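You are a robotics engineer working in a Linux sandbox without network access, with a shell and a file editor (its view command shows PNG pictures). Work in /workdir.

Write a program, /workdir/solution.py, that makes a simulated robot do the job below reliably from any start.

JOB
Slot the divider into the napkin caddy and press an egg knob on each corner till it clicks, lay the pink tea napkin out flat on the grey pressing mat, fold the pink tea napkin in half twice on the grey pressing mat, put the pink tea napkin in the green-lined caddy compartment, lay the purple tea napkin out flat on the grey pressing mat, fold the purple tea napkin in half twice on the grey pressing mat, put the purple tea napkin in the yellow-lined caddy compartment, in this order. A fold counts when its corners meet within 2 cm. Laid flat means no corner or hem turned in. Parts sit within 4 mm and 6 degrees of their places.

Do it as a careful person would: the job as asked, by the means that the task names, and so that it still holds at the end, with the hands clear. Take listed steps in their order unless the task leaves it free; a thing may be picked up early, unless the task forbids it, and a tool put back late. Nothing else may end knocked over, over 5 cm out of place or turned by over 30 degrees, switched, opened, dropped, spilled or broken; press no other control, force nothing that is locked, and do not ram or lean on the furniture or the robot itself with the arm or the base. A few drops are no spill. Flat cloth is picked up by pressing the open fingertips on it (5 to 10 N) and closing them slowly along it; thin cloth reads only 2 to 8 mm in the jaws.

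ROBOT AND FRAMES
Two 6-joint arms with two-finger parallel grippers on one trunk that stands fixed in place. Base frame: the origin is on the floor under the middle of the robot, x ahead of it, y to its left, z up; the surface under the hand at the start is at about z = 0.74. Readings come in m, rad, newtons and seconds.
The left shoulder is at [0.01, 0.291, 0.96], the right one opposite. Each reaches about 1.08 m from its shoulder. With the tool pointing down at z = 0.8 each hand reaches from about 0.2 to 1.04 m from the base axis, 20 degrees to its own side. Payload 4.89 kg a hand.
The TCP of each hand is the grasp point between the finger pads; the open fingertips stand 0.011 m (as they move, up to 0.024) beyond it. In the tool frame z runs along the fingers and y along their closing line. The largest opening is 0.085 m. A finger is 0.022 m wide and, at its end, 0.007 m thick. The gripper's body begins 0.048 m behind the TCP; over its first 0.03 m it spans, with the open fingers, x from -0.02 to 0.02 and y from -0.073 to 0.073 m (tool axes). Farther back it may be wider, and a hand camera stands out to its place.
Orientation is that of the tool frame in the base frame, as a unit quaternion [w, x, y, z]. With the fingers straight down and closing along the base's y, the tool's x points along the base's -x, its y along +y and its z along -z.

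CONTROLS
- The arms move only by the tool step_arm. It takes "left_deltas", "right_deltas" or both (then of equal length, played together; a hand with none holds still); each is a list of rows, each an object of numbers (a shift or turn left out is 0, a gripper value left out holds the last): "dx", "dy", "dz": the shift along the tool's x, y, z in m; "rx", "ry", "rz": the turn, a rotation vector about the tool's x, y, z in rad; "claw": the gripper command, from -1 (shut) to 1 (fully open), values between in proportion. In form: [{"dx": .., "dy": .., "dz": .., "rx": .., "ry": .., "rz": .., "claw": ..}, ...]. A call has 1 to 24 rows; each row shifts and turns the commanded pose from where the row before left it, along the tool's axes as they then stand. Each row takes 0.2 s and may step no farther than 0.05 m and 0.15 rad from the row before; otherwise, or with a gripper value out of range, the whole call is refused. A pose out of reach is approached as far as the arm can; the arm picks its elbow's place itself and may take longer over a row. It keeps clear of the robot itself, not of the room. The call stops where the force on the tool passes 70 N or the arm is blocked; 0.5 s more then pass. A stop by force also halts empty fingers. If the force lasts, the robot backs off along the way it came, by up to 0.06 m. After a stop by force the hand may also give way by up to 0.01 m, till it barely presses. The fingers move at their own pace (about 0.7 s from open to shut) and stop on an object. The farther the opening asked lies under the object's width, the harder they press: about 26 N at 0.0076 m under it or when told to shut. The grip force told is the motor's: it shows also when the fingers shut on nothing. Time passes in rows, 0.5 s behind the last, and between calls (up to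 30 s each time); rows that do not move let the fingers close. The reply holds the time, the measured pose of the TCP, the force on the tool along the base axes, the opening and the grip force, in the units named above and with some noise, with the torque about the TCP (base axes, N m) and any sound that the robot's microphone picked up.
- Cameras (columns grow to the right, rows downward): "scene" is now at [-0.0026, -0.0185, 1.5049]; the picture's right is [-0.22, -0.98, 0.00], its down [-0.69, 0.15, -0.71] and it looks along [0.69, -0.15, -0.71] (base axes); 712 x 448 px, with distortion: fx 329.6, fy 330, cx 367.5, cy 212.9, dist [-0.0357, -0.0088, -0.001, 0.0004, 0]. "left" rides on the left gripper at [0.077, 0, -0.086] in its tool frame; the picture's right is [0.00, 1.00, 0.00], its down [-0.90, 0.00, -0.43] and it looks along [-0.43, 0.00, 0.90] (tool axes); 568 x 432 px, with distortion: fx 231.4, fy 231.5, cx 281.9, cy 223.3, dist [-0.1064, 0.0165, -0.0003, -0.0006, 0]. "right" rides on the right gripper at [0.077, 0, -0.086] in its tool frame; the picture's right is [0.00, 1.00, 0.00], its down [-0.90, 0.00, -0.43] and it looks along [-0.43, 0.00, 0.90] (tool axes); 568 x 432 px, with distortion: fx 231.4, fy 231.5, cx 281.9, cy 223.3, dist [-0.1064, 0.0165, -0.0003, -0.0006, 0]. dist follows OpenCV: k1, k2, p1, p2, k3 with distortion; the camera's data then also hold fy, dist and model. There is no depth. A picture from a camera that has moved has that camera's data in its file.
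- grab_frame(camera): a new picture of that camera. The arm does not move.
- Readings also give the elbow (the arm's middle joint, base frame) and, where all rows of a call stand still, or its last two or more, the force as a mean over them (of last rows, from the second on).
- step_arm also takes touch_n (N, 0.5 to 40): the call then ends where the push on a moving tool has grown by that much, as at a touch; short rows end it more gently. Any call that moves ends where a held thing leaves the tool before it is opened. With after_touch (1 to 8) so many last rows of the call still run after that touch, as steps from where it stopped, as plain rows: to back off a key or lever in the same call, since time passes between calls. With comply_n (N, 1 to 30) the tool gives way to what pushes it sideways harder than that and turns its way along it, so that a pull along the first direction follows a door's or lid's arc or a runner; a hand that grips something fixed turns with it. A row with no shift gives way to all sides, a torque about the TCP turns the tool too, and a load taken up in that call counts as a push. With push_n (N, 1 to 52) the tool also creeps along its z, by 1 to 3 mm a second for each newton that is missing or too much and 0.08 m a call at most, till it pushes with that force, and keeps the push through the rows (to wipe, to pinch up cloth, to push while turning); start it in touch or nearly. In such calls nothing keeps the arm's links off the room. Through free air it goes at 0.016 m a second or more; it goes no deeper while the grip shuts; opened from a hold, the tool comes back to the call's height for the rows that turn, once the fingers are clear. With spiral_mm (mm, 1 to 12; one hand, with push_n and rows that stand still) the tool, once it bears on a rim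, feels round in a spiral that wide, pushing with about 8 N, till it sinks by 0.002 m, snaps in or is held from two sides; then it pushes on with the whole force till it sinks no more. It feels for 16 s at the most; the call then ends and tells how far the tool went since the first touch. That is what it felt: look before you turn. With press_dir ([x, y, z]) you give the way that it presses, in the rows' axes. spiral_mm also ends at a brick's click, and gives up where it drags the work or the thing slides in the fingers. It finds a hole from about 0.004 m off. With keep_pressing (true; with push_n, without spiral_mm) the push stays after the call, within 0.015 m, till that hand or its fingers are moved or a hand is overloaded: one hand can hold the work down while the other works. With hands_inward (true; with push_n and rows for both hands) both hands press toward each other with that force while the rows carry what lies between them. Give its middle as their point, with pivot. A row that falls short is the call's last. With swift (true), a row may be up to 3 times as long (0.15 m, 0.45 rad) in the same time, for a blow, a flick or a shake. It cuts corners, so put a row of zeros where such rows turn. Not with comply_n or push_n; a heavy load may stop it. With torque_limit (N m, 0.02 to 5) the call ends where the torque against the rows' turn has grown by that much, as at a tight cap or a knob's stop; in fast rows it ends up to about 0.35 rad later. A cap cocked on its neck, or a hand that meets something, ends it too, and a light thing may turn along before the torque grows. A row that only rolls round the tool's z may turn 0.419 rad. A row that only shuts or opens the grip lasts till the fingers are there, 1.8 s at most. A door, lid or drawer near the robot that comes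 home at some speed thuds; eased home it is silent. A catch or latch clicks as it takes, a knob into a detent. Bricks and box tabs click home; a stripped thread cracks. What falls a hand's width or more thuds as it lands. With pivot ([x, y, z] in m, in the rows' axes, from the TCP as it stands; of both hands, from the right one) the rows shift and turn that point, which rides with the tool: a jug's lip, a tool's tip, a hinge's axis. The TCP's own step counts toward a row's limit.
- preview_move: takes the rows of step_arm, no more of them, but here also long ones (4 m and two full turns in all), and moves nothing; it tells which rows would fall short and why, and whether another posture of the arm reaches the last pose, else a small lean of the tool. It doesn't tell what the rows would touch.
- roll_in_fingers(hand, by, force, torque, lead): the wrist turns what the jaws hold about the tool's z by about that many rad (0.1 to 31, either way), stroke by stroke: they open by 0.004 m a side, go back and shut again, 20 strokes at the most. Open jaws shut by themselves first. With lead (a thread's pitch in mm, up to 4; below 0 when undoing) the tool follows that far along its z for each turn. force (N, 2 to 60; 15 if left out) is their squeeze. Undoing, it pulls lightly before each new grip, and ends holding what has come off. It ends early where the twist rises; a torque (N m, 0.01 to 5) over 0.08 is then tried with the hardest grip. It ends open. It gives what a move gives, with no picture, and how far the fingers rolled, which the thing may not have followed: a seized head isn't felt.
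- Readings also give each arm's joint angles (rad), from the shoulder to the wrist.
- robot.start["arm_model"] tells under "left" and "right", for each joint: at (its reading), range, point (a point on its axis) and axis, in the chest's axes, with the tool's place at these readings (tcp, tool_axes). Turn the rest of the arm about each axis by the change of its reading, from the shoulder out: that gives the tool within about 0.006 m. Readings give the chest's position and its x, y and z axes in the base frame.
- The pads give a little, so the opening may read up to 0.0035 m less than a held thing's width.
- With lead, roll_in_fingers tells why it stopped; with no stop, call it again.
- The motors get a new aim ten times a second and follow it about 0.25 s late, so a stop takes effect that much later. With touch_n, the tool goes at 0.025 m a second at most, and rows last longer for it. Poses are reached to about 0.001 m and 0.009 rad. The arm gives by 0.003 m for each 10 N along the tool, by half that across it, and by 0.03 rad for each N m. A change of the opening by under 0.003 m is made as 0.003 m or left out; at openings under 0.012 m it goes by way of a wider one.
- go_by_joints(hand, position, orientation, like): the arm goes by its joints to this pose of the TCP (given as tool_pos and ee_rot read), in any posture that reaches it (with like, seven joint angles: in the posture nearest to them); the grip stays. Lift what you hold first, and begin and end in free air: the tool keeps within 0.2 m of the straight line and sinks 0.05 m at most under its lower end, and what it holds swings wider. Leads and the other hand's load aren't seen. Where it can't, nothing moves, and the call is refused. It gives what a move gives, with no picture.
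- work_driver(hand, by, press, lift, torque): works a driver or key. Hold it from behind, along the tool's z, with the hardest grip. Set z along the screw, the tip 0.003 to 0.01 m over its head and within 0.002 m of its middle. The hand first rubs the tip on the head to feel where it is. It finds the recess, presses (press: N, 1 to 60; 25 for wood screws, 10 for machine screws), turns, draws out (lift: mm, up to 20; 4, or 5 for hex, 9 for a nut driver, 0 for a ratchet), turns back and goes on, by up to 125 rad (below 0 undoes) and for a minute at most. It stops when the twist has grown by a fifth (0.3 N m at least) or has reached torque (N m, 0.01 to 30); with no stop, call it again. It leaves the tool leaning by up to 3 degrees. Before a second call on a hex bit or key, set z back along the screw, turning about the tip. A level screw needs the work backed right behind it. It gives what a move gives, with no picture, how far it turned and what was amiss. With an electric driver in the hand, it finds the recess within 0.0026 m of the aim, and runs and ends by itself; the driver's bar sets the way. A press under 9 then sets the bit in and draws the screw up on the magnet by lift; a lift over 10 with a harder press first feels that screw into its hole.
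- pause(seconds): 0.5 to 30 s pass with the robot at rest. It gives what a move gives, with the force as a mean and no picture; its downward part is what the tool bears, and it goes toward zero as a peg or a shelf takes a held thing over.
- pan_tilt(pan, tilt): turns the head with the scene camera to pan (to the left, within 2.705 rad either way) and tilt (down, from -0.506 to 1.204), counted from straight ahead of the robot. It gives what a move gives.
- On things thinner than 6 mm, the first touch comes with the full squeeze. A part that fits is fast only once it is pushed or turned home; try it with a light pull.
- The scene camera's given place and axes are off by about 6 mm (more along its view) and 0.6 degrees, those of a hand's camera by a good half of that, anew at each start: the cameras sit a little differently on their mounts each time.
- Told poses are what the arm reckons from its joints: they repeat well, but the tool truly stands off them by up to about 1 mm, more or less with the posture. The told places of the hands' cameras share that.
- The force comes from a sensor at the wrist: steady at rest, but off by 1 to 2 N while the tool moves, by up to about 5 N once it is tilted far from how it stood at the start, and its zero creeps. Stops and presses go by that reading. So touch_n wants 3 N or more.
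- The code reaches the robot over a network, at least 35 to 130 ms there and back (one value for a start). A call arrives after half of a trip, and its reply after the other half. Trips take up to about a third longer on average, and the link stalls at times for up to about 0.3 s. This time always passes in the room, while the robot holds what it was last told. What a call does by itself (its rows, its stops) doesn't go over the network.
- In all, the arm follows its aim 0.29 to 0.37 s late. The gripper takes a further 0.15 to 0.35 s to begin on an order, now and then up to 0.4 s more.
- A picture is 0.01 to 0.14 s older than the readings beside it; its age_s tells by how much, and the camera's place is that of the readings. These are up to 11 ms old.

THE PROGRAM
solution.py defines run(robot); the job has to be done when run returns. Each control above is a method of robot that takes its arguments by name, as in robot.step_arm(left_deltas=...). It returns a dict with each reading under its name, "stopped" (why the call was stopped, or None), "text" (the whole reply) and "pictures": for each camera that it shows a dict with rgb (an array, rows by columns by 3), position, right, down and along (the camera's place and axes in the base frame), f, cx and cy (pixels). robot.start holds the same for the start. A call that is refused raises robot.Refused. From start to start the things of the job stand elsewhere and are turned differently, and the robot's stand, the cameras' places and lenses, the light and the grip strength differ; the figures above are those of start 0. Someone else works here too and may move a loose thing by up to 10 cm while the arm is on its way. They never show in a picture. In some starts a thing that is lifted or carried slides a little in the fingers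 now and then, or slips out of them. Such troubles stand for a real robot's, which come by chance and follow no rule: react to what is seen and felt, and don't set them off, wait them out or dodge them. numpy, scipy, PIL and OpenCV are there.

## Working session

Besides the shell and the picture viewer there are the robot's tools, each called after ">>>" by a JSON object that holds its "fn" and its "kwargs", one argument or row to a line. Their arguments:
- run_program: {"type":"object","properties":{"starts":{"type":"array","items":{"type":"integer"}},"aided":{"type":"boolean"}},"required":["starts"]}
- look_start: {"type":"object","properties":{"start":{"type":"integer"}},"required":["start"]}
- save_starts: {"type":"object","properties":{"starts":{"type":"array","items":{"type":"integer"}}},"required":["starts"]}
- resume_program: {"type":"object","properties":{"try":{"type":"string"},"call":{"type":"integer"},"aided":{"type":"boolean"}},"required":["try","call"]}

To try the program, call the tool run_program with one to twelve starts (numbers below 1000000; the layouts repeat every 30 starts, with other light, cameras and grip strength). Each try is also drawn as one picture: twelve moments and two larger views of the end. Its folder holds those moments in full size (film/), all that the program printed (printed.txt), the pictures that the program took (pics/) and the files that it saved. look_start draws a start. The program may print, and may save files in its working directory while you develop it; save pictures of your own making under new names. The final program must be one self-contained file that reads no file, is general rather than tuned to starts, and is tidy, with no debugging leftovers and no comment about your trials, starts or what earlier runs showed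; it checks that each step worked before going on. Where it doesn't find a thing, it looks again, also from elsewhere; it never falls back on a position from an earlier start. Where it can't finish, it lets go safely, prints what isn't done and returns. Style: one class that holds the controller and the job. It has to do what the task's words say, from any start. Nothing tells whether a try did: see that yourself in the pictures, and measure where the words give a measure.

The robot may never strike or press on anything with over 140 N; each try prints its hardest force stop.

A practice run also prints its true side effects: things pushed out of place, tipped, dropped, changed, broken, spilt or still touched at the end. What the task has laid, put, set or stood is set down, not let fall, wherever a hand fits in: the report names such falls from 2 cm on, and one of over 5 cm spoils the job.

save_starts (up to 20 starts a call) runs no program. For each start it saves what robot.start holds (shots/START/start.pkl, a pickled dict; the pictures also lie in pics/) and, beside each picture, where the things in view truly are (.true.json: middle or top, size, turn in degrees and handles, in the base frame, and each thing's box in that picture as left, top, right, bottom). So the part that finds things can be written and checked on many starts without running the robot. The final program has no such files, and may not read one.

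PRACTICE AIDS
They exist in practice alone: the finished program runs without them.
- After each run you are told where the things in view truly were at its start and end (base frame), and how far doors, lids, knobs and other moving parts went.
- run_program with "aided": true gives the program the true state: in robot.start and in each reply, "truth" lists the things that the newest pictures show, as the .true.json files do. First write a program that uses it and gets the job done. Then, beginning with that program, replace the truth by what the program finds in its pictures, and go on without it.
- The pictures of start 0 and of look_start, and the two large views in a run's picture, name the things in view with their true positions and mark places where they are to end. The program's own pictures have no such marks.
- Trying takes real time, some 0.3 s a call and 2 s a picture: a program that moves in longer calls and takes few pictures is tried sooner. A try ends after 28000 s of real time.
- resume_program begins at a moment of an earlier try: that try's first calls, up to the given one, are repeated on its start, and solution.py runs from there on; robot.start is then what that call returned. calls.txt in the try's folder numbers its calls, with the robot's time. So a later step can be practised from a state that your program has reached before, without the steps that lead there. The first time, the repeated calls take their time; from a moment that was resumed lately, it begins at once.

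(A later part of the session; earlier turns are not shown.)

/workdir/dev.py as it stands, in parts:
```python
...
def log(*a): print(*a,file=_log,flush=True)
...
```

>>> {"fn": "run_program", "kwargs": {
  "starts": [91,92,93,94,95,96,97,98,99,100,101,102],
  "aided": true
}}

```text
start 91: the program ran to its end; ended at 1506 s after 634 calls; force stops 1, the hardest at 70 N; side effects: none; picture: runs/058_start91/film.png
truly, at the start (base frame, m): napkin caddy middle [0.735, -0.41, 0.76], turned 103.0 degrees; caddy divider middle [0.626, -0.058, 0.771], turned -107.0 degrees; egg knob middle [0.527, -0.169, 0.76], turned -25.0 degrees; egg knob middle [0.458, 0.077, 0.76], turned 8.0 degrees; egg knob middle [0.41, -0.016, 0.76], turned 54.0 degrees; egg knob middle [0.504, -0.08, 0.76], turned -94.0 degrees; tea napkin middle [0.468, 0.323, 0.756], its own corners [[0.513, 0.409, 0.742], [0.477, 0.322, 0.741], [0.428, 0.212, 0.741], [0.498, 0.331, 0.762]], 18% lying open; grey pressing mat top [0.553, -0.058, 0.745], turned -90.0 degrees; green-lined caddy compartment top [0.828, -0.389, 0.748], turned 103.0 degrees; tea napkin middle [0.73, 0.24, 0.756], its own corners [[0.617, 0.238, 0.756], [0.694, 0.216, 0.741], [0.834, 0.196, 0.741], [0.72, 0.296, 0.769]], 23% lying open; yellow-lined caddy compartment top [0.641, -0.431, 0.748], turned 103.0 degrees
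truly, at the end (base frame, m): napkin caddy middle [0.736, -0.41, 0.76], turned 103.0 degrees; caddy divider middle [0.736, -0.409, 0.778], turned -77.0 degrees; egg knob middle [0.563, -0.535, 0.788], turned -64.0 degrees; egg knob middle [0.946, -0.449, 0.788], turned -47.0 degrees; egg knob middle [0.909, -0.285, 0.788], turned 20.0 degrees; egg knob middle [0.526, -0.372, 0.788], turned -120.0 degrees; tea napkin middle [0.832, -0.397, 0.752], its own corners [[0.744, -0.345, 0.751], [0.752, -0.349, 0.749], [0.752, -0.346, 0.761], [0.749, -0.343, 0.754]], 25% lying open; grey pressing mat top [0.553, -0.058, 0.745], turned -90.0 degrees; green-lined caddy compartment top [0.83, -0.389, 0.748], turned 103.0 degrees; tea napkin middle [0.586, -0.062, 0.749], its own corners [[0.522, -0.147, 0.747], [0.522, -0.119, 0.746], [0.526, -0.13, 0.746], [0.506, -0.129, 0.746]], 27% lying open; yellow-lined caddy compartment top [0.642, -0.432, 0.748], turned 103.0 degrees
Stopped: time. Not done: flattening, folding and stowing the purple napkin.

start 92: the program ran to its end; ended at 1677 s after 713 calls; force stops 0; side effects: none; picture: runs/058_start92/film.png
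truly, at the start (base frame, m): napkin caddy middle [0.704, -0.336, 0.76], turned -97.0 degrees; caddy divider middle [0.677, -0.044, 0.771], turned -86.0 degrees; egg knob middle [0.633, -0.05, 0.76], turned 84.0 degrees; egg knob middle [0.46, 0.0, 0.76], turned 44.0 degrees; egg knob middle [0.568, -0.091, 0.76], turned 28.0 degrees; egg knob middle [0.632, 0.128, 0.76], turned -126.0 degrees; tea napkin middle [0.491, 0.344, 0.76], its own corners [[0.537, 0.441, 0.742], [0.51, 0.34, 0.741], [0.443, 0.229, 0.741], [0.511, 0.358, 0.785]], 20% lying open; grey pressing mat top [0.603, -0.008, 0.745], turned -90.0 degrees; green-lined caddy compartment top [0.609, -0.324, 0.748], turned -97.0 degrees; tea napkin middle [0.789, 0.329, 0.757], its own corners [[0.682, 0.341, 0.752], [0.764, 0.299, 0.741], [0.88, 0.268, 0.741], [0.781, 0.383, 0.741]], 19% lying open; yellow-lined caddy compartment top [0.8, -0.347, 0.748], turned -97.0 degrees
truly, at the end (base frame, m): napkin caddy middle [0.706, -0.335, 0.76], turned -97.0 degrees; caddy divider middle [0.706, -0.335, 0.778], turned -97.0 degrees; egg knob middle [0.911, -0.276, 0.788], turned 65.0 degrees; egg knob middle [0.501, -0.395, 0.788], turned -15.0 degrees; egg knob middle [0.522, -0.228, 0.788], turned 9.0 degrees; egg knob middle [0.89, -0.443, 0.788], turned -170.0 degrees; tea napkin middle [0.615, -0.328, 0.751], its own corners [[0.559, -0.249, 0.749], [0.561, -0.257, 0.76], [0.556, -0.243, 0.757], [0.565, -0.25, 0.757]], 26% lying open; grey pressing mat top [0.603, -0.008, 0.745], turned -90.0 degrees; green-lined caddy compartment top [0.611, -0.324, 0.748], turned -97.0 degrees; tea napkin middle [0.585, -0.005, 0.75], its own corners [[0.514, -0.078, 0.746], [0.527, -0.072, 0.747], [0.517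, -0.075, 0.756], [0.505, -0.065, 0.748]], 26% lying open; yellow-lined caddy compartment top [0.801, -0.347, 0.748], turned -97.0 degrees
Stopped: time. Not done: flattening, folding and stowing the purple napkin.

start 93: the program ran to its end; ended at 1425 s after 590 calls; force stops 3, the hardest at 70 N; side effects: none; picture: runs/058_start93/film.png
truly, at the start (base frame, m): napkin caddy middle [0.644, -0.491, 0.76], turned -108.0 degrees; caddy divider middle [0.488, -0.182, 0.771], turned -105.0 degrees; egg knob middle [0.581, -0.188, 0.76], turned -115.0 degrees; egg knob middle [0.638, -0.144, 0.76], turned -93.0 degrees; egg knob middle [0.418, -0.151, 0.76], turned -78.0 degrees; egg knob middle [0.693, -0.075, 0.76], turned 49.0 degrees; tea napkin middle [0.467, 0.236, 0.758], its own corners [[0.53, 0.317, 0.741], [0.48, 0.235, 0.741], [0.4, 0.141, 0.741], [0.494, 0.207, 0.777]], 17% lying open; grey pressing mat top [0.553, -0.108, 0.745], turned -90.0 degrees; green-lined caddy compartment top [0.552, -0.462, 0.748], turned -108.0 degrees; tea napkin middle [0.712, 0.163, 0.756], its own corners [[0.588, 0.228, 0.741], [0.669, 0.181, 0.741], [0.797, 0.085, 0.741], [0.799, 0.239, 0.741]], 29% lying open; yellow-lined caddy compartment top [0.735, -0.52, 0.748], turned -108.0 degrees
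truly, at the end (base frame, m): napkin caddy middle [0.644, -0.49, 0.76], turned -108.0 degrees; caddy divider middle [0.645, -0.489, 0.778], turned -108.0 degrees; egg knob middle [0.483, -0.35, 0.788], turned -134.0 degrees; egg knob middle [0.805, -0.63, 0.788], turned -133.0 degrees; egg knob middle [0.432, -0.51, 0.788], turned -141.0 degrees; egg knob middle [0.857, -0.471, 0.788], turned 20.0 degrees; tea napkin middle [0.58, -0.1, 0.747], its own corners [[0.504, -0.244, 0.746], [0.521, 0.046, 0.75], [0.518, 0.052, 0.75], [0.515, -0.235, 0.75]], 50% lying open; grey pressing mat top [0.553, -0.108, 0.745], turned -90.0 degrees; green-lined caddy compartment top [0.553, -0.461, 0.748], turned -108.0 degrees; tea napkin middle [0.712, 0.163, 0.756], its own corners [[0.588, 0.228, 0.741], [0.669, 0.181, 0.741], [0.797, 0.085, 0.741], [0.799, 0.239, 0.741]], 29% lying open; yellow-lined caddy compartment top [0.736, -0.52, 0.748], turned -108.0 degrees; twig nest middle [0.575, 0.84, 0.747], turned -90.0 degrees
Stopped: time. Not done: flattening, folding and stowing the pink napkin; flattening, folding and stowing the purple napkin.

start 94: the program ran to its end; ended at 442 s after 255 calls; force stops 1, the hardest at 70 N; side effects: none; picture: runs/058_start94/film.png
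truly, at the start (base frame, m): napkin caddy middle [0.674, -0.429, 0.76], turned -91.0 degrees; caddy divider middle [0.628, -0.095, 0.771], turned -83.0 degrees; egg knob middle [0.45, -0.176, 0.76], turned -162.0 degrees; egg knob middle [0.416, -0.089, 0.76], turned 25.0 degrees; egg knob middle [0.535, -0.132, 0.76], turned -111.0 degrees; egg knob middle [0.648, -0.235, 0.76], turned -132.0 degrees; tea napkin middle [0.453, 0.255, 0.759], its own corners [[0.526, 0.328, 0.743], [0.468, 0.255, 0.741], [0.38, 0.175, 0.741], [0.456, 0.24, 0.788]], 19% lying open; grey pressing mat top [0.553, -0.108, 0.745], turned -90.0 degrees; green-lined caddy compartment top [0.578, -0.427, 0.748], turned -91.0 degrees; tea napkin middle [0.699, 0.169, 0.754], its own corners [[0.579, 0.216, 0.743], [0.65, 0.157, 0.741], [0.799, 0.082, 0.741], [0.784, 0.229, 0.741]], 25% lying open; yellow-lined caddy compartment top [0.77, -0.431, 0.748], turned -91.0 degrees
truly, at the end (base frame, m): napkin caddy middle [0.673, -0.429, 0.76], turned -91.0 degrees; caddy divider middle [0.674, -0.43, 0.778], turned -91.0 degrees; egg knob middle [0.479, -0.341, 0.788], turned 173.0 degrees; egg knob middle [0.476, -0.509, 0.788], turned -31.0 degrees; egg knob middle [0.867, -0.517, 0.788], turned -177.0 degrees; egg knob middle [0.963, -0.404, 0.751], turned 67.0 degrees; tea napkin middle [0.453, 0.255, 0.759], its own corners [[0.526, 0.328, 0.743], [0.468, 0.255, 0.741], [0.38, 0.175, 0.741], [0.456, 0.24, 0.788]], 19% lying open; grey pressing mat top [0.553, -0.108, 0.745], turned -90.0 degrees; green-lined caddy compartment top [0.577, -0.427, 0.748], turned -91.0 degrees; tea napkin middle [0.699, 0.169, 0.754], its own corners [[0.579, 0.216, 0.743], [0.65, 0.157, 0.741],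 [0.799, 0.082, 0.741], [0.784, 0.229, 0.741]], 25% lying open; yellow-lined caddy compartment top [0.769, -0.431, 0.748], turned -91.0 degrees
Stopped: an egg knob did not click on. Not done: pressing the egg knobs on; flattening, folding and stowing the pink napkin; flattening, folding and stowing the purple napkin.

start 95: the program ran to its end; ended at 1450 s after 614 calls; force stops 0; side effects: none; picture: runs/058_start95/film.png
truly, at the start (base frame, m): napkin caddy middle [0.627, -0.412, 0.76], turned -102.0 degrees; caddy divider middle [0.54, -0.044, 0.771], turned -64.0 degrees; egg knob middle [0.643, -0.139, 0.76], turned -11.0 degrees; egg knob middle [0.729, -0.2, 0.76], turned 160.0 degrees; egg knob middle [0.658, -0.044, 0.76], turned 97.0 degrees; egg knob middle [0.744, -0.068, 0.76], turned 7.0 degrees; tea napkin middle [0.48, 0.282, 0.757], its own corners [[0.512, 0.38, 0.742], [0.544, 0.253, 0.741], [0.471, 0.176, 0.741], [0.405, 0.271, 0.778]], 26% lying open; grey pressing mat top [0.603, -0.058, 0.745], turned -90.0 degrees; green-lined caddy compartment top [0.533, -0.392, 0.748], turned -102.0 degrees; tea napkin middle [0.754, 0.24, 0.754], its own corners [[0.632, 0.3, 0.742], [0.681, 0.228, 0.755], [0.853, 0.229, 0.741], [0.837, 0.328, 0.741]], 32% lying open; yellow-lined caddy compartment top [0.721, -0.432, 0.748], turned -102.0 degrees
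truly, at the end (base frame, m): napkin caddy middle [0.627, -0.413, 0.76], turned -102.0 degrees; caddy divider middle [0.627, -0.413, 0.778], turned -102.0 degrees; egg knob middle [0.418, -0.455, 0.788], turned -63.0 degrees; egg knob middle [0.801, -0.535, 0.788], turned 124.0 degrees; egg knob middle [0.452, -0.29, 0.788], turned 72.0 degrees; egg knob middle [0.836, -0.371, 0.788], turned -8.0 degrees; tea napkin middle [0.59, -0.055, 0.75], its own corners [[0.52, -0.129, 0.746], [0.516, -0.114, 0.746], [0.521, -0.114, 0.746], [0.519, -0.119, 0.758]], 26% lying open; grey pressing mat top [0.603, -0.058, 0.745], turned -90.0 degrees; green-lined caddy compartment top [0.533, -0.393, 0.748], turned -102.0 degrees; tea napkin middle [0.754, 0.24, 0.754], its own corners [[0.632, 0.3, 0.742], [0.681, 0.228, 0.755], [0.853, 0.229, 0.741], [0.837, 0.328, 0.741]], 32% lying open; yellow-lined caddy compartment top [0.721, -0.432, 0.748], turned -102.0 degrees
Stopped: time. Not done: flattening, folding and stowing the pink napkin; flattening, folding and stowing the purple napkin.

start 96: the program ran to its end; ended at 871 s after 376 calls; force stops 0; side effects: none; picture: runs/058_start96/film.png
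truly, at the start (base frame, m): napkin caddy middle [0.738, -0.451, 0.76], turned -95.0 degrees; caddy divider middle [0.655, -0.061, 0.771], turned -98.0 degrees; egg knob middle [0.785, -0.189, 0.76], turned -108.0 degrees; egg knob middle [0.81, -0.274, 0.76], turned 8.0 degrees; egg knob middle [0.546, -0.036, 0.76], turned -54.0 degrees; egg knob middle [0.571, 0.047, 0.76], turned -80.0 degrees; tea napkin middle [0.541, 0.216, 0.755], its own corners [[0.571, 0.307, 0.741], [0.558, 0.206, 0.741], [0.518, 0.111, 0.741], [0.513, 0.166, 0.756]], 18% lying open; grey pressing mat top [0.653, -0.108, 0.745], turned -90.0 degrees; green-lined caddy compartment top [0.642, -0.442, 0.748], turned -95.0 degrees; tea napkin middle [0.856, 0.221, 0.756], its own corners [[0.744, 0.223, 0.748], [0.827, 0.2, 0.741], [0.962, 0.173, 0.741], [0.848, 0.267, 0.741]], 21% lying open; yellow-lined caddy compartment top [0.833, -0.46, 0.748], turned -95.0 degrees
truly, at the end (base frame, m): napkin caddy middle [0.738, -0.451, 0.76], turned -96.0 degrees; caddy divider middle [0.738, -0.451, 0.778], turned -96.0 degrees; egg knob middle [0.925, -0.554, 0.788], turned -127.0 degrees; egg knob middle [0.941, -0.387, 0.788], turned -55.0 degrees; egg knob middle [0.535, -0.516, 0.788], turned -103.0 degrees; egg knob middle [0.551, -0.349, 0.788], turned -116.0 degrees; tea napkin middle [0.652, -0.454, 0.753], its own corners [[0.58, -0.381, 0.753], [0.592, -0.379, 0.75], [0.595, -0.373, 0.749], [0.592, -0.387, 0.76]], 25% lying open; grey pressing mat top [0.653, -0.108, 0.745], turned -90.0 degrees; green-lined caddy compartment top [0.642, -0.442, 0.748], turned -96.0 degrees; tea napkin middle [0.835, -0.469, 0.752], its own corners [[0.771, -0.401, 0.758], [0.775, -0.393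, 0.753], [0.777, -0.384, 0.751], [0.783, -0.39, 0.749]], 25% lying open; yellow-lined caddy compartment top [0.833, -0.461, 0.748], turned -96.0 degrees
The caddy is assembled and both napkins lie folded in their compartments.

start 97: the program ran to its end; ended at 185 s after 107 calls; force stops 0; side effects: none; picture: runs/058_start97/film.png
truly, at the start (base frame, m): napkin caddy middle [0.704, -0.407, 0.76], turned 103.0 degrees; caddy divider middle [0.697, -0.124, 0.771], turned -79.0 degrees; egg knob middle [0.781, -0.016, 0.76], turned -84.0 degrees; egg knob middle [0.523, 0.014, 0.76], turned 85.0 degrees; egg knob middle [0.519, -0.042, 0.76], turned 164.0 degrees; egg knob middle [0.612, -0.158, 0.76], turned -159.0 degrees; tea napkin middle [0.534, 0.286, 0.762], its own corners [[0.551, 0.381, 0.741], [0.557, 0.276, 0.74], [0.502, 0.181, 0.741], [0.556, 0.292, 0.795]], 18% lying open; grey pressing mat top [0.653, -0.058, 0.745], turned -90.0 degrees; green-lined caddy compartment top [0.798, -0.385, 0.748], turned 103.0 degrees; tea napkin middle [0.823, 0.264, 0.755], its own corners [[0.704, 0.305, 0.751], [0.734, 0.247, 0.747], [0.946, 0.23, 0.741], [0.855, 0.38, 0.744]], 30% lying open; yellow-lined caddy compartment top [0.611, -0.429, 0.748], turned 103.0 degrees
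truly, at the end (base frame, m): napkin caddy middle [0.705, -0.407, 0.76], turned 103.0 degrees; caddy divider middle [0.705, -0.408, 0.778], turned -77.0 degrees; egg knob middle [0.781, -0.016, 0.76], turned -84.0 degrees; egg knob middle [0.523, 0.014, 0.76], turned 85.0 degrees; egg knob middle [0.519, -0.042, 0.76], turned 164.0 degrees; egg knob middle [0.612, -0.158, 0.76], turned -159.0 degrees; tea napkin middle [0.534, 0.286, 0.762], its own corners [[0.551, 0.381, 0.741], [0.557, 0.276, 0.74], [0.502, 0.181, 0.741], [0.556, 0.292, 0.795]], 18% lying open; grey pressing mat top [0.653, -0.058, 0.745], turned -90.0 degrees; green-lined caddy compartment top [0.798, -0.385, 0.748], turned 103.0 degrees; tea napkin middle [0.823, 0.264, 0.755], its own corners [[0.704, 0.305, 0.751], [0.734, 0.247, 0.747], [0.946, 0.23, 0.741], [0.855, 0.38, 0.744]], 30% lying open; yellow-lined caddy compartment top [0.611, -0.429, 0.748], turned 103.0 degrees
Stopped: the divider does not sit in its slots. Not done: slotting the divider; pressing the egg knobs on; flattening, folding and stowing the pink napkin; flattening, folding and stowing the purple napkin.

start 98: the program ran to its end; ended at 922 s after 399 calls; force stops 0; side effects: none; picture: runs/058_start98/film.png
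truly, at the start (base frame, m): napkin caddy middle [0.845, -0.401, 0.76], turned 92.0 degrees; caddy divider middle [0.823, 0.006, 0.771], turned -96.0 degrees; egg knob middle [0.717, 0.025, 0.76], turned 67.0 degrees; egg knob middle [0.678, 0.097, 0.76], turned 24.0 degrees; egg knob middle [0.763, -0.105, 0.76], turned 166.0 degrees; egg knob middle [0.621, 0.057, 0.76], turned -18.0 degrees; tea napkin middle [0.634, 0.342, 0.757], its own corners [[0.671, 0.433, 0.741], [0.647, 0.339, 0.74], [0.599, 0.23, 0.741], [0.677, 0.348, 0.776]], 19% lying open; grey pressing mat top [0.753, -0.008, 0.745], turned -90.0 degrees; green-lined caddy compartment top [0.941, -0.397, 0.748], turned 92.0 degrees; tea napkin middle [0.899, 0.343, 0.756], its own corners [[0.782, 0.336, 0.751], [0.851, 0.311, 0.747], [1.008, 0.371, 0.741], [0.856, 0.45, 0.742]], 28% lying open; yellow-lined caddy compartment top [0.749, -0.405, 0.748], turned 92.0 degrees
truly, at the end (base frame, m): napkin caddy middle [0.844, -0.402, 0.76], turned 92.0 degrees; caddy divider middle [0.843, -0.399, 0.778], turned -87.0 degrees; egg knob middle [0.652, -0.494, 0.788], turned 29.0 degrees; egg knob middle [1.043, -0.477, 0.788], turned -12.0 degrees; egg knob middle [0.644, -0.326, 0.788], turned 147.0 degrees; egg knob middle [1.036, -0.309, 0.788], turned -39.0 degrees; tea napkin middle [0.937, -0.402, 0.751], its own corners [[0.865, -0.33, 0.758], [0.864, -0.349, 0.757], [0.867, -0.332, 0.753], [0.866, -0.331, 0.757]], 26% lying open; grey pressing mat top [0.753, -0.008, 0.745], turned -90.0 degrees; green-lined caddy compartment top [0.94, -0.397, 0.748], turned 92.0 degrees; tea napkin middle [0.747, -0.421, 0.752], its own corners [[0.676, -0.363, 0.749], [0.673, -0.364, 0.75], [0.666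, -0.35, 0.749], [0.669, -0.367, 0.753]], 26% lying open; yellow-lined caddy compartment top [0.748, -0.406, 0.748], turned 92.0 degrees
The caddy is assembled and both napkins lie folded in their compartments.

start 99: the program ran to its end; ended at 1428 s after 589 calls; force stops 0; side effects: none; picture: runs/058_start99/film.png
truly, at the start (base frame, m): napkin caddy middle [0.807, -0.439, 0.76], turned -99.0 degrees; caddy divider middle [0.735, -0.119, 0.771], turned -93.0 degrees; egg knob middle [0.673, -0.179, 0.76], turned 107.0 degrees; egg knob middle [0.7, 0.029, 0.76], turned 88.0 degrees; egg knob middle [0.683, -0.104, 0.76], turned -111.0 degrees; egg knob middle [0.634, -0.015, 0.76], turned -67.0 degrees; tea napkin middle [0.579, 0.293, 0.761], its own corners [[0.597, 0.385, 0.741], [0.608, 0.277, 0.741], [0.543, 0.183, 0.741], [0.603, 0.313, 0.776]], 19% lying open; grey pressing mat top [0.703, -0.058, 0.745], turned -90.0 degrees; green-lined caddy compartment top [0.712, -0.424, 0.748], turned -99.0 degrees; tea napkin middle [0.834, 0.286, 0.759], its own corners [[0.726, 0.297, 0.751], [0.801, 0.267, 0.741], [0.936, 0.248, 0.741], [0.833, 0.348, 0.761]], 19% lying open; yellow-lined caddy compartment top [0.902, -0.454, 0.748], turned -99.0 degrees
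truly, at the end (base frame, m): napkin caddy middle [0.807, -0.438, 0.76], turned -99.0 degrees; caddy divider middle [0.807, -0.438, 0.778], turned -99.0 degrees; egg knob middle [0.626, -0.324, 0.788], turned 103.0 degrees; egg knob middle [1.013, -0.386, 0.788], turned 65.0 degrees; egg knob middle [0.987, -0.552, 0.788], turned -143.0 degrees; egg knob middle [0.6, -0.49, 0.788], turned -113.0 degrees; tea napkin middle [0.715, -0.426, 0.753], its own corners [[0.655, -0.34, 0.753], [0.647, -0.353, 0.749], [0.646, -0.354, 0.754], [0.665, -0.358, 0.749]], 25% lying open; grey pressing mat top [0.703, -0.058, 0.745], turned -90.0 degrees; green-lined caddy compartment top [0.712, -0.423, 0.748], turned -99.0 degrees; tea napkin middle [0.717, -0.093, 0.748], its own corners [[0.87, 0.03, 0.755], [0.76, -0.101, 0.752], [0.556, -0.222, 0.746], [0.597, 0.053, 0.746]], 81% lying open; yellow-lined caddy compartment top [0.902, -0.453, 0.748], turned -99.0 degrees
Stopped: time. Not done: flattening, folding and stowing the purple napkin.

start 100: the program ran to its end; ended at 1516 s after 640 calls; force stops 0; side effects: none; picture: runs/058_start100/film.png
truly, at the start (base frame, m): napkin caddy middle [0.766, -0.389, 0.76], turned -99.0 degrees; caddy divider middle [0.708, -0.016, 0.771], turned -77.0 degrees; egg knob middle [0.616, -0.124, 0.76], turned -127.0 degrees; egg knob middle [0.609, -0.034, 0.76], turned 87.0 degrees; egg knob middle [0.688, -0.191, 0.76], turned 167.0 degrees; egg knob middle [0.562, -0.085, 0.76], turned -37.0 degrees; tea napkin middle [0.598, 0.302, 0.763], its own corners [[0.606, 0.415, 0.741], [0.622, 0.293, 0.741], [0.59, 0.198, 0.742], [0.603, 0.27, 0.785]], 18% lying open; grey pressing mat top [0.703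, -0.058, 0.745], turned -90.0 degrees; green-lined caddy compartment top [0.671, -0.373, 0.748], turned -99.0 degrees; tea napkin middle [0.859, 0.255, 0.755], its own corners [[0.729, 0.303, 0.753], [0.827, 0.25, 0.741], [0.938, 0.275, 0.741], [0.927, 0.357, 0.741]], 31% lying open; yellow-lined caddy compartment top [0.861, -0.405, 0.748], turned -99.0 degrees
truly, at the end (base frame, m): napkin caddy middle [0.766, -0.39, 0.76], turned -99.0 degrees; caddy divider middle [0.767, -0.389, 0.778], turned -99.0 degrees; egg knob middle [0.946, -0.504, 0.788], turned -157.0 degrees; egg knob middle [0.587, -0.275, 0.788], turned 72.0 degrees; egg knob middle [0.973, -0.339, 0.788], turned 139.0 degrees; egg knob middle [0.559, -0.44, 0.788], turned -93.0 degrees; tea napkin middle [0.675, -0.377, 0.752], its own corners [[0.623, -0.291, 0.756], [0.623, -0.29, 0.753], [0.621, -0.294, 0.749], [0.616, -0.315, 0.759]], 25% lying open; grey pressing mat top [0.703, -0.058, 0.745], turned -90.0 degrees; green-lined caddy compartment top [0.672, -0.374, 0.748], turned -99.0 degrees; tea napkin middle [0.68, -0.066, 0.746], its own corners [[0.829, 0.077, 0.75], [0.807, -0.196, 0.746], [0.527, -0.21, 0.751], [0.545, 0.086, 0.747]], 97% lying open; yellow-lined caddy compartment top [0.861, -0.405, 0.748], turned -99.0 degrees
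Stopped: time. Not done: flattening, folding and stowing the purple napkin.

start 101: the program ran to its end; ended at 1146 s after 491 calls; force stops 0; side effects: none; picture: runs/058_start101/film.png
truly, at the start (base frame, m): napkin caddy middle [0.665, -0.361, 0.76], turned -95.0 degrees; caddy divider middle [0.65, 0.036, 0.771], turned -86.0 degrees; egg knob middle [0.514, -0.034, 0.76], turned -151.0 degrees; egg knob middle [0.57, -0.08, 0.76], turned 134.0 degrees; egg knob middle [0.606, -0.007, 0.76], turned -26.0 degrees; egg knob middle [0.701, -0.14, 0.76], turned -57.0 degrees; tea napkin middle [0.506, 0.327, 0.757], its own corners [[0.542, 0.425, 0.741], [0.526, 0.315, 0.741], [0.496, 0.209, 0.741], [0.467, 0.281, 0.753]], 19% lying open; grey pressing mat top [0.603, -0.008, 0.745], turned -90.0 degrees; green-lined caddy compartment top [0.57, -0.352, 0.748], turned -95.0 degrees; tea napkin middle [0.778, 0.372, 0.755], its own corners [[0.652, 0.384, 0.747], [0.749, 0.355, 0.741], [0.877, 0.328, 0.741], [0.794, 0.495, 0.741]], 30% lying open; yellow-lined caddy compartment top [0.761, -0.37, 0.748], turned -95.0 degrees
truly, at the end (base frame, m): napkin caddy middle [0.665, -0.362, 0.76], turned -95.0 degrees; caddy divider middle [0.664, -0.362, 0.778], turned -95.0 degrees; egg knob middle [0.462, -0.427, 0.788], turned 160.0 degrees; egg knob middle [0.477, -0.26, 0.788], turned 112.0 degrees; egg knob middle [0.852, -0.464, 0.788], turned -64.0 degrees; egg knob middle [0.868, -0.296, 0.788], turned -72.0 degrees; tea napkin middle [0.565, -0.364, 0.754], its own corners [[0.503, -0.292, 0.749], [0.512, -0.279, 0.754], [0.51, -0.279, 0.757], [0.502, -0.292, 0.756]], 24% lying open; grey pressing mat top [0.603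, -0.008, 0.745], turned -90.0 degrees; green-lined caddy compartment top [0.569, -0.353, 0.748], turned -95.0 degrees; tea napkin middle [0.756, -0.382, 0.754], its own corners [[0.699, -0.3, 0.76], [0.704, -0.312, 0.755], [0.701, -0.299, 0.749], [0.702, -0.3, 0.753]], 24% lying open; yellow-lined caddy compartment top [0.76, -0.371, 0.748], turned -95.0 degrees
The caddy is assembled and both napkins lie folded in their compartments.

start 102: the program ran to its end; ended at 1580 s after 650 calls; force stops 0; side effects: none; picture: runs/058_start102/film.png
truly, at the start (base frame, m): napkin caddy middle [0.677, -0.351, 0.76], turned -66.0 degrees; caddy divider middle [0.628, 0.062, 0.771], turned -98.0 degrees; egg knob middle [0.535, -0.059, 0.76], turned -11.0 degrees; egg knob middle [0.712, -0.028, 0.76], turned 97.0 degrees; egg knob middle [0.575, 0.184, 0.76], turned -86.0 degrees; egg knob middle [0.778, -0.054, 0.76], turned -180.0 degrees; tea napkin middle [0.584, 0.358, 0.755], its own corners [[0.627, 0.445, 0.741], [0.591, 0.33, 0.741], [0.555, 0.258, 0.741], [0.601, 0.325, 0.762]], 17% lying open; grey pressing mat top [0.653, 0.042, 0.745], turned -90.0 degrees; green-lined caddy compartment top [0.589, -0.39, 0.748], turned -66.0 degrees; tea napkin middle [0.801, 0.339, 0.755], its own corners [[0.684, 0.361, 0.751], [0.767, 0.317, 0.741], [0.911, 0.267, 0.741], [0.771, 0.381, 0.762]], 22% lying open; yellow-lined caddy compartment top [0.765, -0.313, 0.748], turned -66.0 degrees
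truly, at the end (base frame, m): napkin caddy middle [0.677, -0.353, 0.76], turned -66.0 degrees; caddy divider middle [0.677, -0.353, 0.778], turned -66.0 degrees; egg knob middle [0.531, -0.509, 0.788], turned -62.0 degrees; egg knob middle [0.89, -0.351, 0.788], turned 68.0 degrees; egg knob middle [0.464, -0.355, 0.788], turned -136.0 degrees; egg knob middle [0.823, -0.197, 0.788], turned 169.0 degrees; tea napkin middle [0.673, 0.084, 0.749], its own corners [[0.545, -0.017, 0.749], [0.773, -0.014, 0.749], [0.663, 0.098, 0.746], [0.514, 0.084, 0.751]], 54% lying open; grey pressing mat top [0.653, 0.042, 0.745], turned -90.0 degrees; green-lined caddy compartment top [0.589, -0.392, 0.748], turned -66.0 degrees; tea napkin middle [0.801, 0.339, 0.755], its own corners [[0.684, 0.361, 0.751], [0.767, 0.317, 0.741], [0.911, 0.267, 0.741], [0.771, 0.381, 0.762]], 22% lying open; yellow-lined caddy compartment top [0.765, -0.314, 0.748], turned -66.0 degrees
Stopped: time. Not done: flattening, folding and stowing the pink napkin; flattening, folding and stowing the purple napkin.
```

```bash
cd /workdir && cat > s4.py <<'E'
import sys,re,glob
for d in sys.argv[1:]:
    out=[];cur=''
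    for l in open(d+'/log.txt'):
        w=l.split()
        if not w: continue
        if w[0]=='SEE':
            if w[3]=='flat': cur+=' '+w[4][1:] if w[4][0]=='0' else ' '+w[4]
            else:
                m=re.search(r'FOUR (\d+)',l); b=re.search(r'box \[(\d+), (\d+)',l); cur+=' [%s %sx%s%s]'%(w[1],b.group(1),b.group(2),' F'+m.group(1) if m else '')
        elif w[0]=='BITE':
            b=re.findall(r'\(([-\d.]+),',l)
            cur+=('' if w[2]=='True' else 'X')+({'36':'H','40':'T'}.get(w[5],'P') if w[1]=='flat' else ' b'+'/'.join(b))
        elif w[0]=='LOST': cur+='!'
        elif w[0]=='NUDGE': cur+=' n'+w[1]
        elif w[0]=='GAPS': cur+=' g'+''.join(w[1:3]).strip('[]').replace('999','-')
        elif w[0]=='HEM': cur+=' h%d'%(int(w[3])-int(w[2]))
        elif w[0]=='PEEK':
            m=re.search(r'FOUR (\d+)',l)
            if m: cur+=' c%s'%w[1]
        elif w[0]=='STEP':
            if w[1]=='flatten': out.append(cur+' FLAT '+w[3]); cur='    '
            elif w[1]=='corners_meet': cur+=' <MEET %s>'%w[3]
            elif w[2] in('None','False'): cur+=' <%s %s>'%(w[1],w[2])
            else: cur+=' |'
        elif w[0] in('ASSEMBLED','END'): out.append(cur+' '+w[0]+' %.0f/%.0f'%(float(w[1]),float(w[2]))); cur=''
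    print('==',d); print('\n'.join(out)); 
    if cur: print(cur)
E
python3 s4.py runs/058_start{91,92,93,95,96,98,99,100,101,102}
```

```text
== runs/058_start91
 ASSEMBLED 214/233
 .18T .28H .62H .99 1.00 FLAT t=349/584
     b2.0/1.7 | [6 305x164] g5,3 g18,0 n2 g7,0 g9,1 | [11 304x158] h9 b2.5/3.9 | [13 163x155 F16] c14 g7,1 <MEET True> [15 160x154 F16] b2.8 | [16 154x153 F12] c17 g6,-1 <MEET True> .20T .28XH .26XH .25H .40H .79H .97 .99 .99 .99H 1.00 .99 FLAT t=938/1746
     b1.7/2.0 | [30 302x152] g0,2 g0,-2 n2 g5,0 g0,-1 n2 g5,0 g1,-1 n2 g6,0 g1,-1 | [39 303x152] h3 n1 h4 n1 h4 b7.3/2.8 | [43 164x158 F21] <MEET False> .26P .45H .44XT .41T .37H .65H .98 1.00 FLAT t=1350/2383
     b2.0/1.7 | [52 302x154] g0,0 g0,1 n2 g0,0 g10,0 n2 g0,0 g7,1 n2 g0,0 g7,1 | [61 300x153] h2 n1 h6 b3.1/2.5 | END 1506/2716
== runs/058_start92
 ASSEMBLED 222/252
 .19T .32H .62H .98 .98 .98 .98H .99 .99 .98 .98 FLAT t=528/896
     b9.2/1.9 | [12 311x156] g8,9 g15,-1 n2 g8,0 g5,-1 | [17 306x157] h13 n1 h8 b3.2/3.6 | [20 160x151 F17] c21 g12,4 <MEET True> [22 160x151 F17] b2.9 | [23 156x146 F17] c24 g37,8 <MEET False> .23P .44H .81H .79H 1.01 FLAT t=871/1653
     b1.9/1.9 | [30 307x165] g21,4 g24,1 n2 g8,1 g9,2 | [35 307x153] h10 b7.6/4.0 | [37 161x160 F12] c38 g7,4 <MEET True> [39 161x159 F12] b2.9 | [40 155x152 F15] c41 g7,11 <MEET True> .16T .38H .78H .98 .98 .98 .98H .98 .98 .98 .98H .97 .98 FLAT t=1545/2559
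     b1.9/9.6 | [55 305x155] g8,0 g5,4 n2 g7,0 g6,0 | [60 302x156] h12 n1 h9 b2.9/2.9 | END 1677/2830
== runs/058_start93
 ASSEMBLED 199/229
 .16T .34H .45H .60H 1.00 1.01 FLAT t=390/698
     b1.9/1.9 | [7 311x155] g-1,7 g8,1 n2 g11,0 g7,2 | [12 308x154] h10 b4.1/2.7 | [14 159x156 F19] c15 g16,1 <MEET False> .26P .45H .45T .30H .39H .67H .97 .99 .99 .99H 1.01 1.01 FLAT t=942/1782
     b8.9/1.9 | [28 308x154] g8,0 g9,1 | [31 307x153] h9 b2.4/4.9 | [33 161x155 F22] c34 g0,2 <MEET True> [35 163x155 F22] b2.4 | [36 153x149 F25] c37 g33,12 <MEET False> .24P .15H .38H .55H .54H .42P .44H .99 .99 FLAT t=1394/2671
     b1.9/1.9 | END 1425/2746
== runs/058_start95
 ASSEMBLED 190/200
 .25T .34H .56H .73H 1.00 1.00 FLAT t=361/629
     b1.9/1.6 | [7 306x165] g13,2 g24,0 n2 g7,0 g8,0 | [12 307x155] h9 b1.9/2.4 | [14 165x157 F25] c15 g5,11 <MEET True> [16 165x157 F25] b2.4 | [17 163x151 F22] c18 g25,15 <MEET False> .25P .23H .38H .54H .98 .98 .98 .98H .99 .99 FLAT t=852/1648
     b2.4/1.9 | [29 305x160] g14,1 g13,1 n2 g8,0 g8,1 | [34 305x157] h11 b2.4/3.5 | [36 158x157 F14] c37 g10,2 <MEET True> [38 157x157 F14] b2.4 | [39 154x148 F22] c40 g27,15 <MEET False> .24P .17H .26H .57H .57H .96 .93H .99 .99 FLAT t=1323/2441
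     b1.6/1.9 | [50 301x170] g24,0 g23,-3 n2 g8,1 g7,-1 | [55 306x155] h13 n1 h8 b6.7/3.5 | [58 170x159 F15] <MEET False> END 1450/2708
== runs/058_start96
 ASSEMBLED 236/269
 .18T .31H .80H 1.01 1.00 FLAT t=406/668
     b8.8/2.0 | [6 303x160] g9,0 g1,3 n2 g8,3 g13,1 n2 g8,2 g6,2 | [13 306x156] h7 b2.4/2.8 | [15 165x160 F19] c16 g8,3 <MEET True> [17 165x159 F19] b8.8 | [18 162x149 F18] c19 g7,7 <MEET True> .19T .48H .98 .99 FLAT t=700/1385
     b2.0/9.2 | [24 314x157] g19,0 g16,10 n2 g9,0 g9,1 | [29 308x156] h9 b2.4/3.2 | [31 157x156 F11] c32 g5,0 <MEET True> [33 156x156 F11] b2.8 | [34 154x154 F19] c35 g-1,15 <MEET True> END 871/1679
== runs/058_start98
 ASSEMBLED 212/237
 .18T .38H .63H 1.00 1.00 FLAT t=354/569
     b2.0/9.2 | [6 309x154] g1,8 g9,0 n2 g18,1 g8,1 n2 g9,1 g8,1 | [13 306x155] h11 b2.6/8.3 | [15 161x157 F13] c16 g6,6 <MEET True> [17 162x157 F13] b2.3 | [18 155x154 F19] c19 g2,13 <MEET True> .27T .33H .43H .72H 1.00 1.00 FLAT t=719/1428
     b2.0/9.2 | [26 313x151] g0,11 g10,1 n2 g5,1 g7,1 | [31 305x152] h4 n1 h6 b2.3/3.3 | [34 163x162 F20] c35 g2,9 <MEET True> [36 163x161 F20] b5.9 | [37 156x153 F17] c38 g1,11 <MEET True> END 922/1719
== runs/058_start99
 ASSEMBLED 196/207
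 .18T .32H .54H .86H .98 .99 FLAT t=387/650
     b1.5/2.3 | [7 302x154] g1,3 g0,1 n2 g12,2 g3,2 n2 g7,3 g5,2 | [14 302x155] h5 b2.7/3.4 | [16 161x159 F18] c17 g4,12 <MEET True> [18 162x159 F18] b1.9 | [19 150x149 F14] c20 g25,11 <MEET False> .24P .22T .46H .58H .58H 1.00 1.01 FLAT t=796/1630
     b1.5/2.3 | [28 319x164] g25,0 g1,16 n2 g9,3 g14,1 n2 g8,1 g8,3 | [35 309x155] h10 b1.9/2.7 | [37 160x156 F13] c38 g6,3 <MEET True> [39 159x155 F13] b1.5 | [40 162x158 F33] <MEET False> .25P .19T .51H .76H .99 .99 FLAT t=1170/2195
     b1.5/2.3 | [47 309x163] g24,0 g5,6 n2 g10,1 g8,7 n2 g8,3 g8,3 | [54 310x152] h9 b3.0/4.6 | [56 163x161 F25] c57 g5,2 <MEET True> [58 162x160 F25] b2.3 | [59 156x149 F20] c60 g0,6 <MEET True> .17T .44H END 1428/2761
== runs/058_start100
 ASSEMBLED 230/262
 .18T .36H .61H .99 .99 FLAT t=392/625
     b9.2/9.2 | [6 309x156] g3,0 g10,2 | [9 309x157] h11 b4.8/2.3 | [11 165x162 F22] c12 g9,6 <MEET True> [13 165x162 F22] b2.1 | [14 163x161 F25] .27P .40H .58H .82H .99 1.01 FLAT t=700/1387
     b9.2/9.2 | [21 312x154] g10,0 g11,0 n2 g7,1 g8,1 | [26 312x154] h8 b2.3/2.7 | [28 161x161 F15] c29 g9,6 <MEET True> [30 160x160 F15] b2.7 | [31 155x155 F32] c32 g22,21 <MEET False> .25P .23T .56H 1.00 1.00 FLAT t=994/1885
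     b2.1/2.1 | [38 319x163] g0,14 g25,1 n2 g4,1 g9,3 | [43 306x155] h6 b7.6/3.6 | [45 160x160 F13] c46 g1,3 <MEET True> [47 160x159 F13] b2.3 | [48 154x152 F26] c49 g0,11 <MEET True> .28T .33H .69H .97 .98 .98 .93H .98 END 1515/2725
== runs/058_start101
 ASSEMBLED 168/181
 .19T .35H .61H .97 .99 FLAT t=329/565
     b2.0/9.6 | [6 311x165] g26,0 g12,6 n2 g8,0 g7,1 | [11 307x156] h9 b2.4/2.7 | [13 160x154 F19] c14 g10,0 <MEET True> [15 159x155 F19] b2.4 | [16 158x153 F22] c17 g25,19 <MEET False> .25P .38H .73H 1.00 1.01 FLAT t=630/1310
     b2.0/2.0 | [23 314x156] g9,11 g14,0 n2 g7,1 g8,0 | [28 307x155] h9 b2.4/4.4 | [30 161x158 F18] c31 g0,12 <MEET True> [32 159x157 F18] b2.7 | [33 153x151 F16] c34 g-1,10 <MEET True> .27T .39H .81H .98 .98 FLAT t=955/1867
     b2.0/2.0 | [40 317x150] g0,15 g14,0 n2 g7,3 g11,0 n2 g8,1 g8,0 | [47 307x153] h5 b2.4/4.0 | [49 158x155 F11] c50 g7,6 <MEET True> [51 158x154 F11] b2.4 | [52 151x146 F14] c53 g7,6 <MEET True> END 1146/2143
== runs/058_start102
 ASSEMBLED 217/249
 .16T .30H .61H .90H .99 1.01 FLAT t=430/776
     b2.0/1.5 | [7 309x153] g3,1 g-1,6 n2 g0,-1 g3,1 n2 g3,0 g29,1 n2 g3,0 g-1,4 | [16 310x160] h23 n1 h23 n1 h35 b1.5/2.7 | [20 170x164 F37] <MEET False> .29P .48H .49T .50H .72H .98 .98 .98 .99 FLAT t=912/1729
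     b2.0/2.0 | [30 318x159] g-2,14 g0,-1 n2 g-3,1 g1,-1 n2 g-2,1 g6,-1 n2 g-1,1 g7,-1 | [39 312x156] h36 n1 h29 n1 h23X b2.0/0.0 <fold_second None> .43P .40H .54T .54H .86H .97 .97 .98 FLAT t=1400/2433
     b2.0/2.0 | [51 310x159] g10,4 g6,1 | [54 309x157] h13 n1 h8 b2.7/3.2 | [57 161x158 F26] c58 g17,6 <MEET False> .27P END 1580/2793
```

```bash
cd /workdir && cat t37.py; grep -v '^  \.' runs/058_start97/log.txt | head -30; grep -v '^  \.' runs/058_start94/log.txt | head -30
```

```text
import glob,pickle,sys,re,numpy as np,cv2
r=lambda X:' '.join('%3d'%x for x in np.round(1000*np.asarray(X)))
def seqs(run):
  for d in sorted(glob.glob('runs/%s_start*'%run)):
    cur=None; flat=None
    for l in open(d+'/log.txt'):
        w=l.split()
        if not w: continue
        if w[0]=='SEE':
            P=pickle.load(open(d+'/d%02d.pkl'%int(w[1]),'rb')); P['n']=int(w[1])
            if w[3]=='flat': flat=P
            elif cur is not None: cur.setdefault(w[3],P)
        if w[0]=='STEP' and w[1]=='fold_first':
            if cur: yield cur
            cur=dict(d=d,flat=flat,lines=[])
        if cur is not None and w[0]!='.': cur['lines'].append(l)
    if cur: yield cur
def ident(c):
    F=np.array(c['flat']['nap']['own_corners']); o=np.argsort(F[:,0]); U=o[:2][np.argsort(-F[o[:2],1])]; L=o[2:][np.argsort(-F[o[2:],1])]
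    return [U[0],L[0],L[1],U[1]]
def C(c,k): return np.array(c[k]['nap']['own_corners'])[ident(c)]
if __name__=='__main__':
  R=[]
  for c in seqs(sys.argv[1]):
    s='%s #%2d'%(c['d'][-2:],c['flat']['n'])
    for k in ('fold1','square'):
        if k in c and c[k]['nap']: X=C(c,k); s+=' |%s %s'%(k[0],r([*(X[0]-X[1])[:2],*(X[3]-X[2])[:2]]))
    s+=' N%d'%sum(l.startswith('NUDGE') for l in c['lines'])
    for l in c['lines']:
        if l.startswith('HEM'): a,b,u=map(int,l.split()[-3:]); s+=' mid%2d'%(u-b)
        if l.startswith('STEP fold_second'): s+=' '+re.sub(r"[{}' ]|0\.0|tilt|0(?=\.)",'',l[l.index('{'):].strip())
        if l.startswith('SNAP') and ' pinch ' in l: s+=' '+'/'.join(re.findall(r'\(([-\d.]+),',l))
    if 'fold2' in c and c['fold2']['nap']:
        X=C(c,'fold2'); X-=X.mean(0); b=cv2.minAreaRect(c['fold2']['outline'].astype(np.float32)); e=np.linalg.norm(X[:,None,:2]-X[:,:2],axis=2).max()
        s+=' | x %s y %s =%d box %s'%(r(X[:,0]),r(X[:,1]),1000*e,r(sorted(b[1])))
        if e<.035: R.append(np.r_[X[:,0],X[:,1]])
    print(s)
  print(r(np.mean(R,0)),'\n',r(np.std(R,0)))
divider [ 0.6992 -0.1409  1.7645] 0.797 caddy [ 0.7042 -0.4064  0.2322]
in slots [-0.0044  0.0186  1.5708] 0.0
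divider [ 0.6993 -0.3879  1.8023] 0.804 caddy [ 0.7037 -0.4065  0.2315]
in slots [ 0.01   -0.0424  1.5708] 0.0
divider [ 0.7141 -0.4488  1.8031] 0.804 caddy [ 0.704  -0.4063  0.2323]
in slots [-0.0105  0.0443  1.5708] 0.0
divider [ 0.6936 -0.362   1.8028] 0.804 caddy [ 0.7041 -0.4063  0.232 ]
in slots [ 0.0105 -0.0444  1.5708] 0.0
divider [ 0.7144 -0.4507  1.8027] 0.804 caddy [ 0.7039 -0.4063  0.2319]
in slots [-0.0097  0.0408  1.5708] 0.0
divider [ 0.6944 -0.3654  1.8031] 0.804 caddy [ 0.7041 -0.4063  0.2323]
FINAL [0.534, 0.286, 0.762] 0.18 0.8 Z [-4, -5, -4, 50]
FINAL [0.823, 0.264, 0.755] 0.3 0.791 Z [6, 2, -4, -1]
END 184.4 195.03348779678345
divider [ 0.6267 -0.0927  1.6953] 0.797 caddy [ 0.672  -0.4289  3.1321]
in slots [-0.     -0.0003  1.5708] 0.0
egg [ 0.4135 -0.0857] [0.0125 0.0125] grip [ 0.     -0.      0.0156] carried -2.5 peg [ 0.476  -0.5121] [0. 0.] 0.0 0.0
egg [ 0.4485 -0.1726] [0.0125 0.0125] grip [-0.0003 -0.      0.0146] carried -1.0 peg [ 0.4783 -0.3385] [0.0007 0.0035] 0.0 0.0
egg [ 0.5336 -0.1283] [0.0125 0.0125] grip [-0.0005 -0.      0.0146] carried -0.5 peg [ 0.8676 -0.5133] [-0.0003  0.0025] 0.0 0.0
egg [ 0.6471 -0.2307] [0.0125 0.0125] grip [-0.0001  0.      0.0151] carried 2.5 peg [ 0.8708 -0.3454] [0.0012 0.0005] 0.0 0.0
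lying (array([ 0.9608, -0.4009]), array([0.019, 0.012]), np.float64(2.85067759138308))
lying (array([ 0.9612, -0.4008]), array([0.019 , 0.0121]), np.float64(2.8569027304311403))
lying (array([ 0.961 , -0.4008]), array([0.0191, 0.0121]), np.float64(2.8497719834543984))
lying (array([ 0.961 , -0.4008]), array([0.0189, 0.0121]), np.float64(2.8506192681552074))
lying (array([ 0.9611, -0.4007]), array([0.019, 0.012]), np.float64(2.843897449563847))
lying (array([ 0.961 , -0.4011]), array([0.0189, 0.012 ]), np.float64(2.854971539166669))
lying (array([ 0.961 , -0.4009]), array([0.0188, 0.012 ]), np.float64(2.837687623692055))
FINAL [0.453, 0.255, 0.759] 0.19 0.803 Z [-2, -4, -4, 43]
FINAL [0.699, 0.169, 0.754] 0.25 0.792 Z [-2, -4, -4, -4]
END 441.8 516.6389491558075
```

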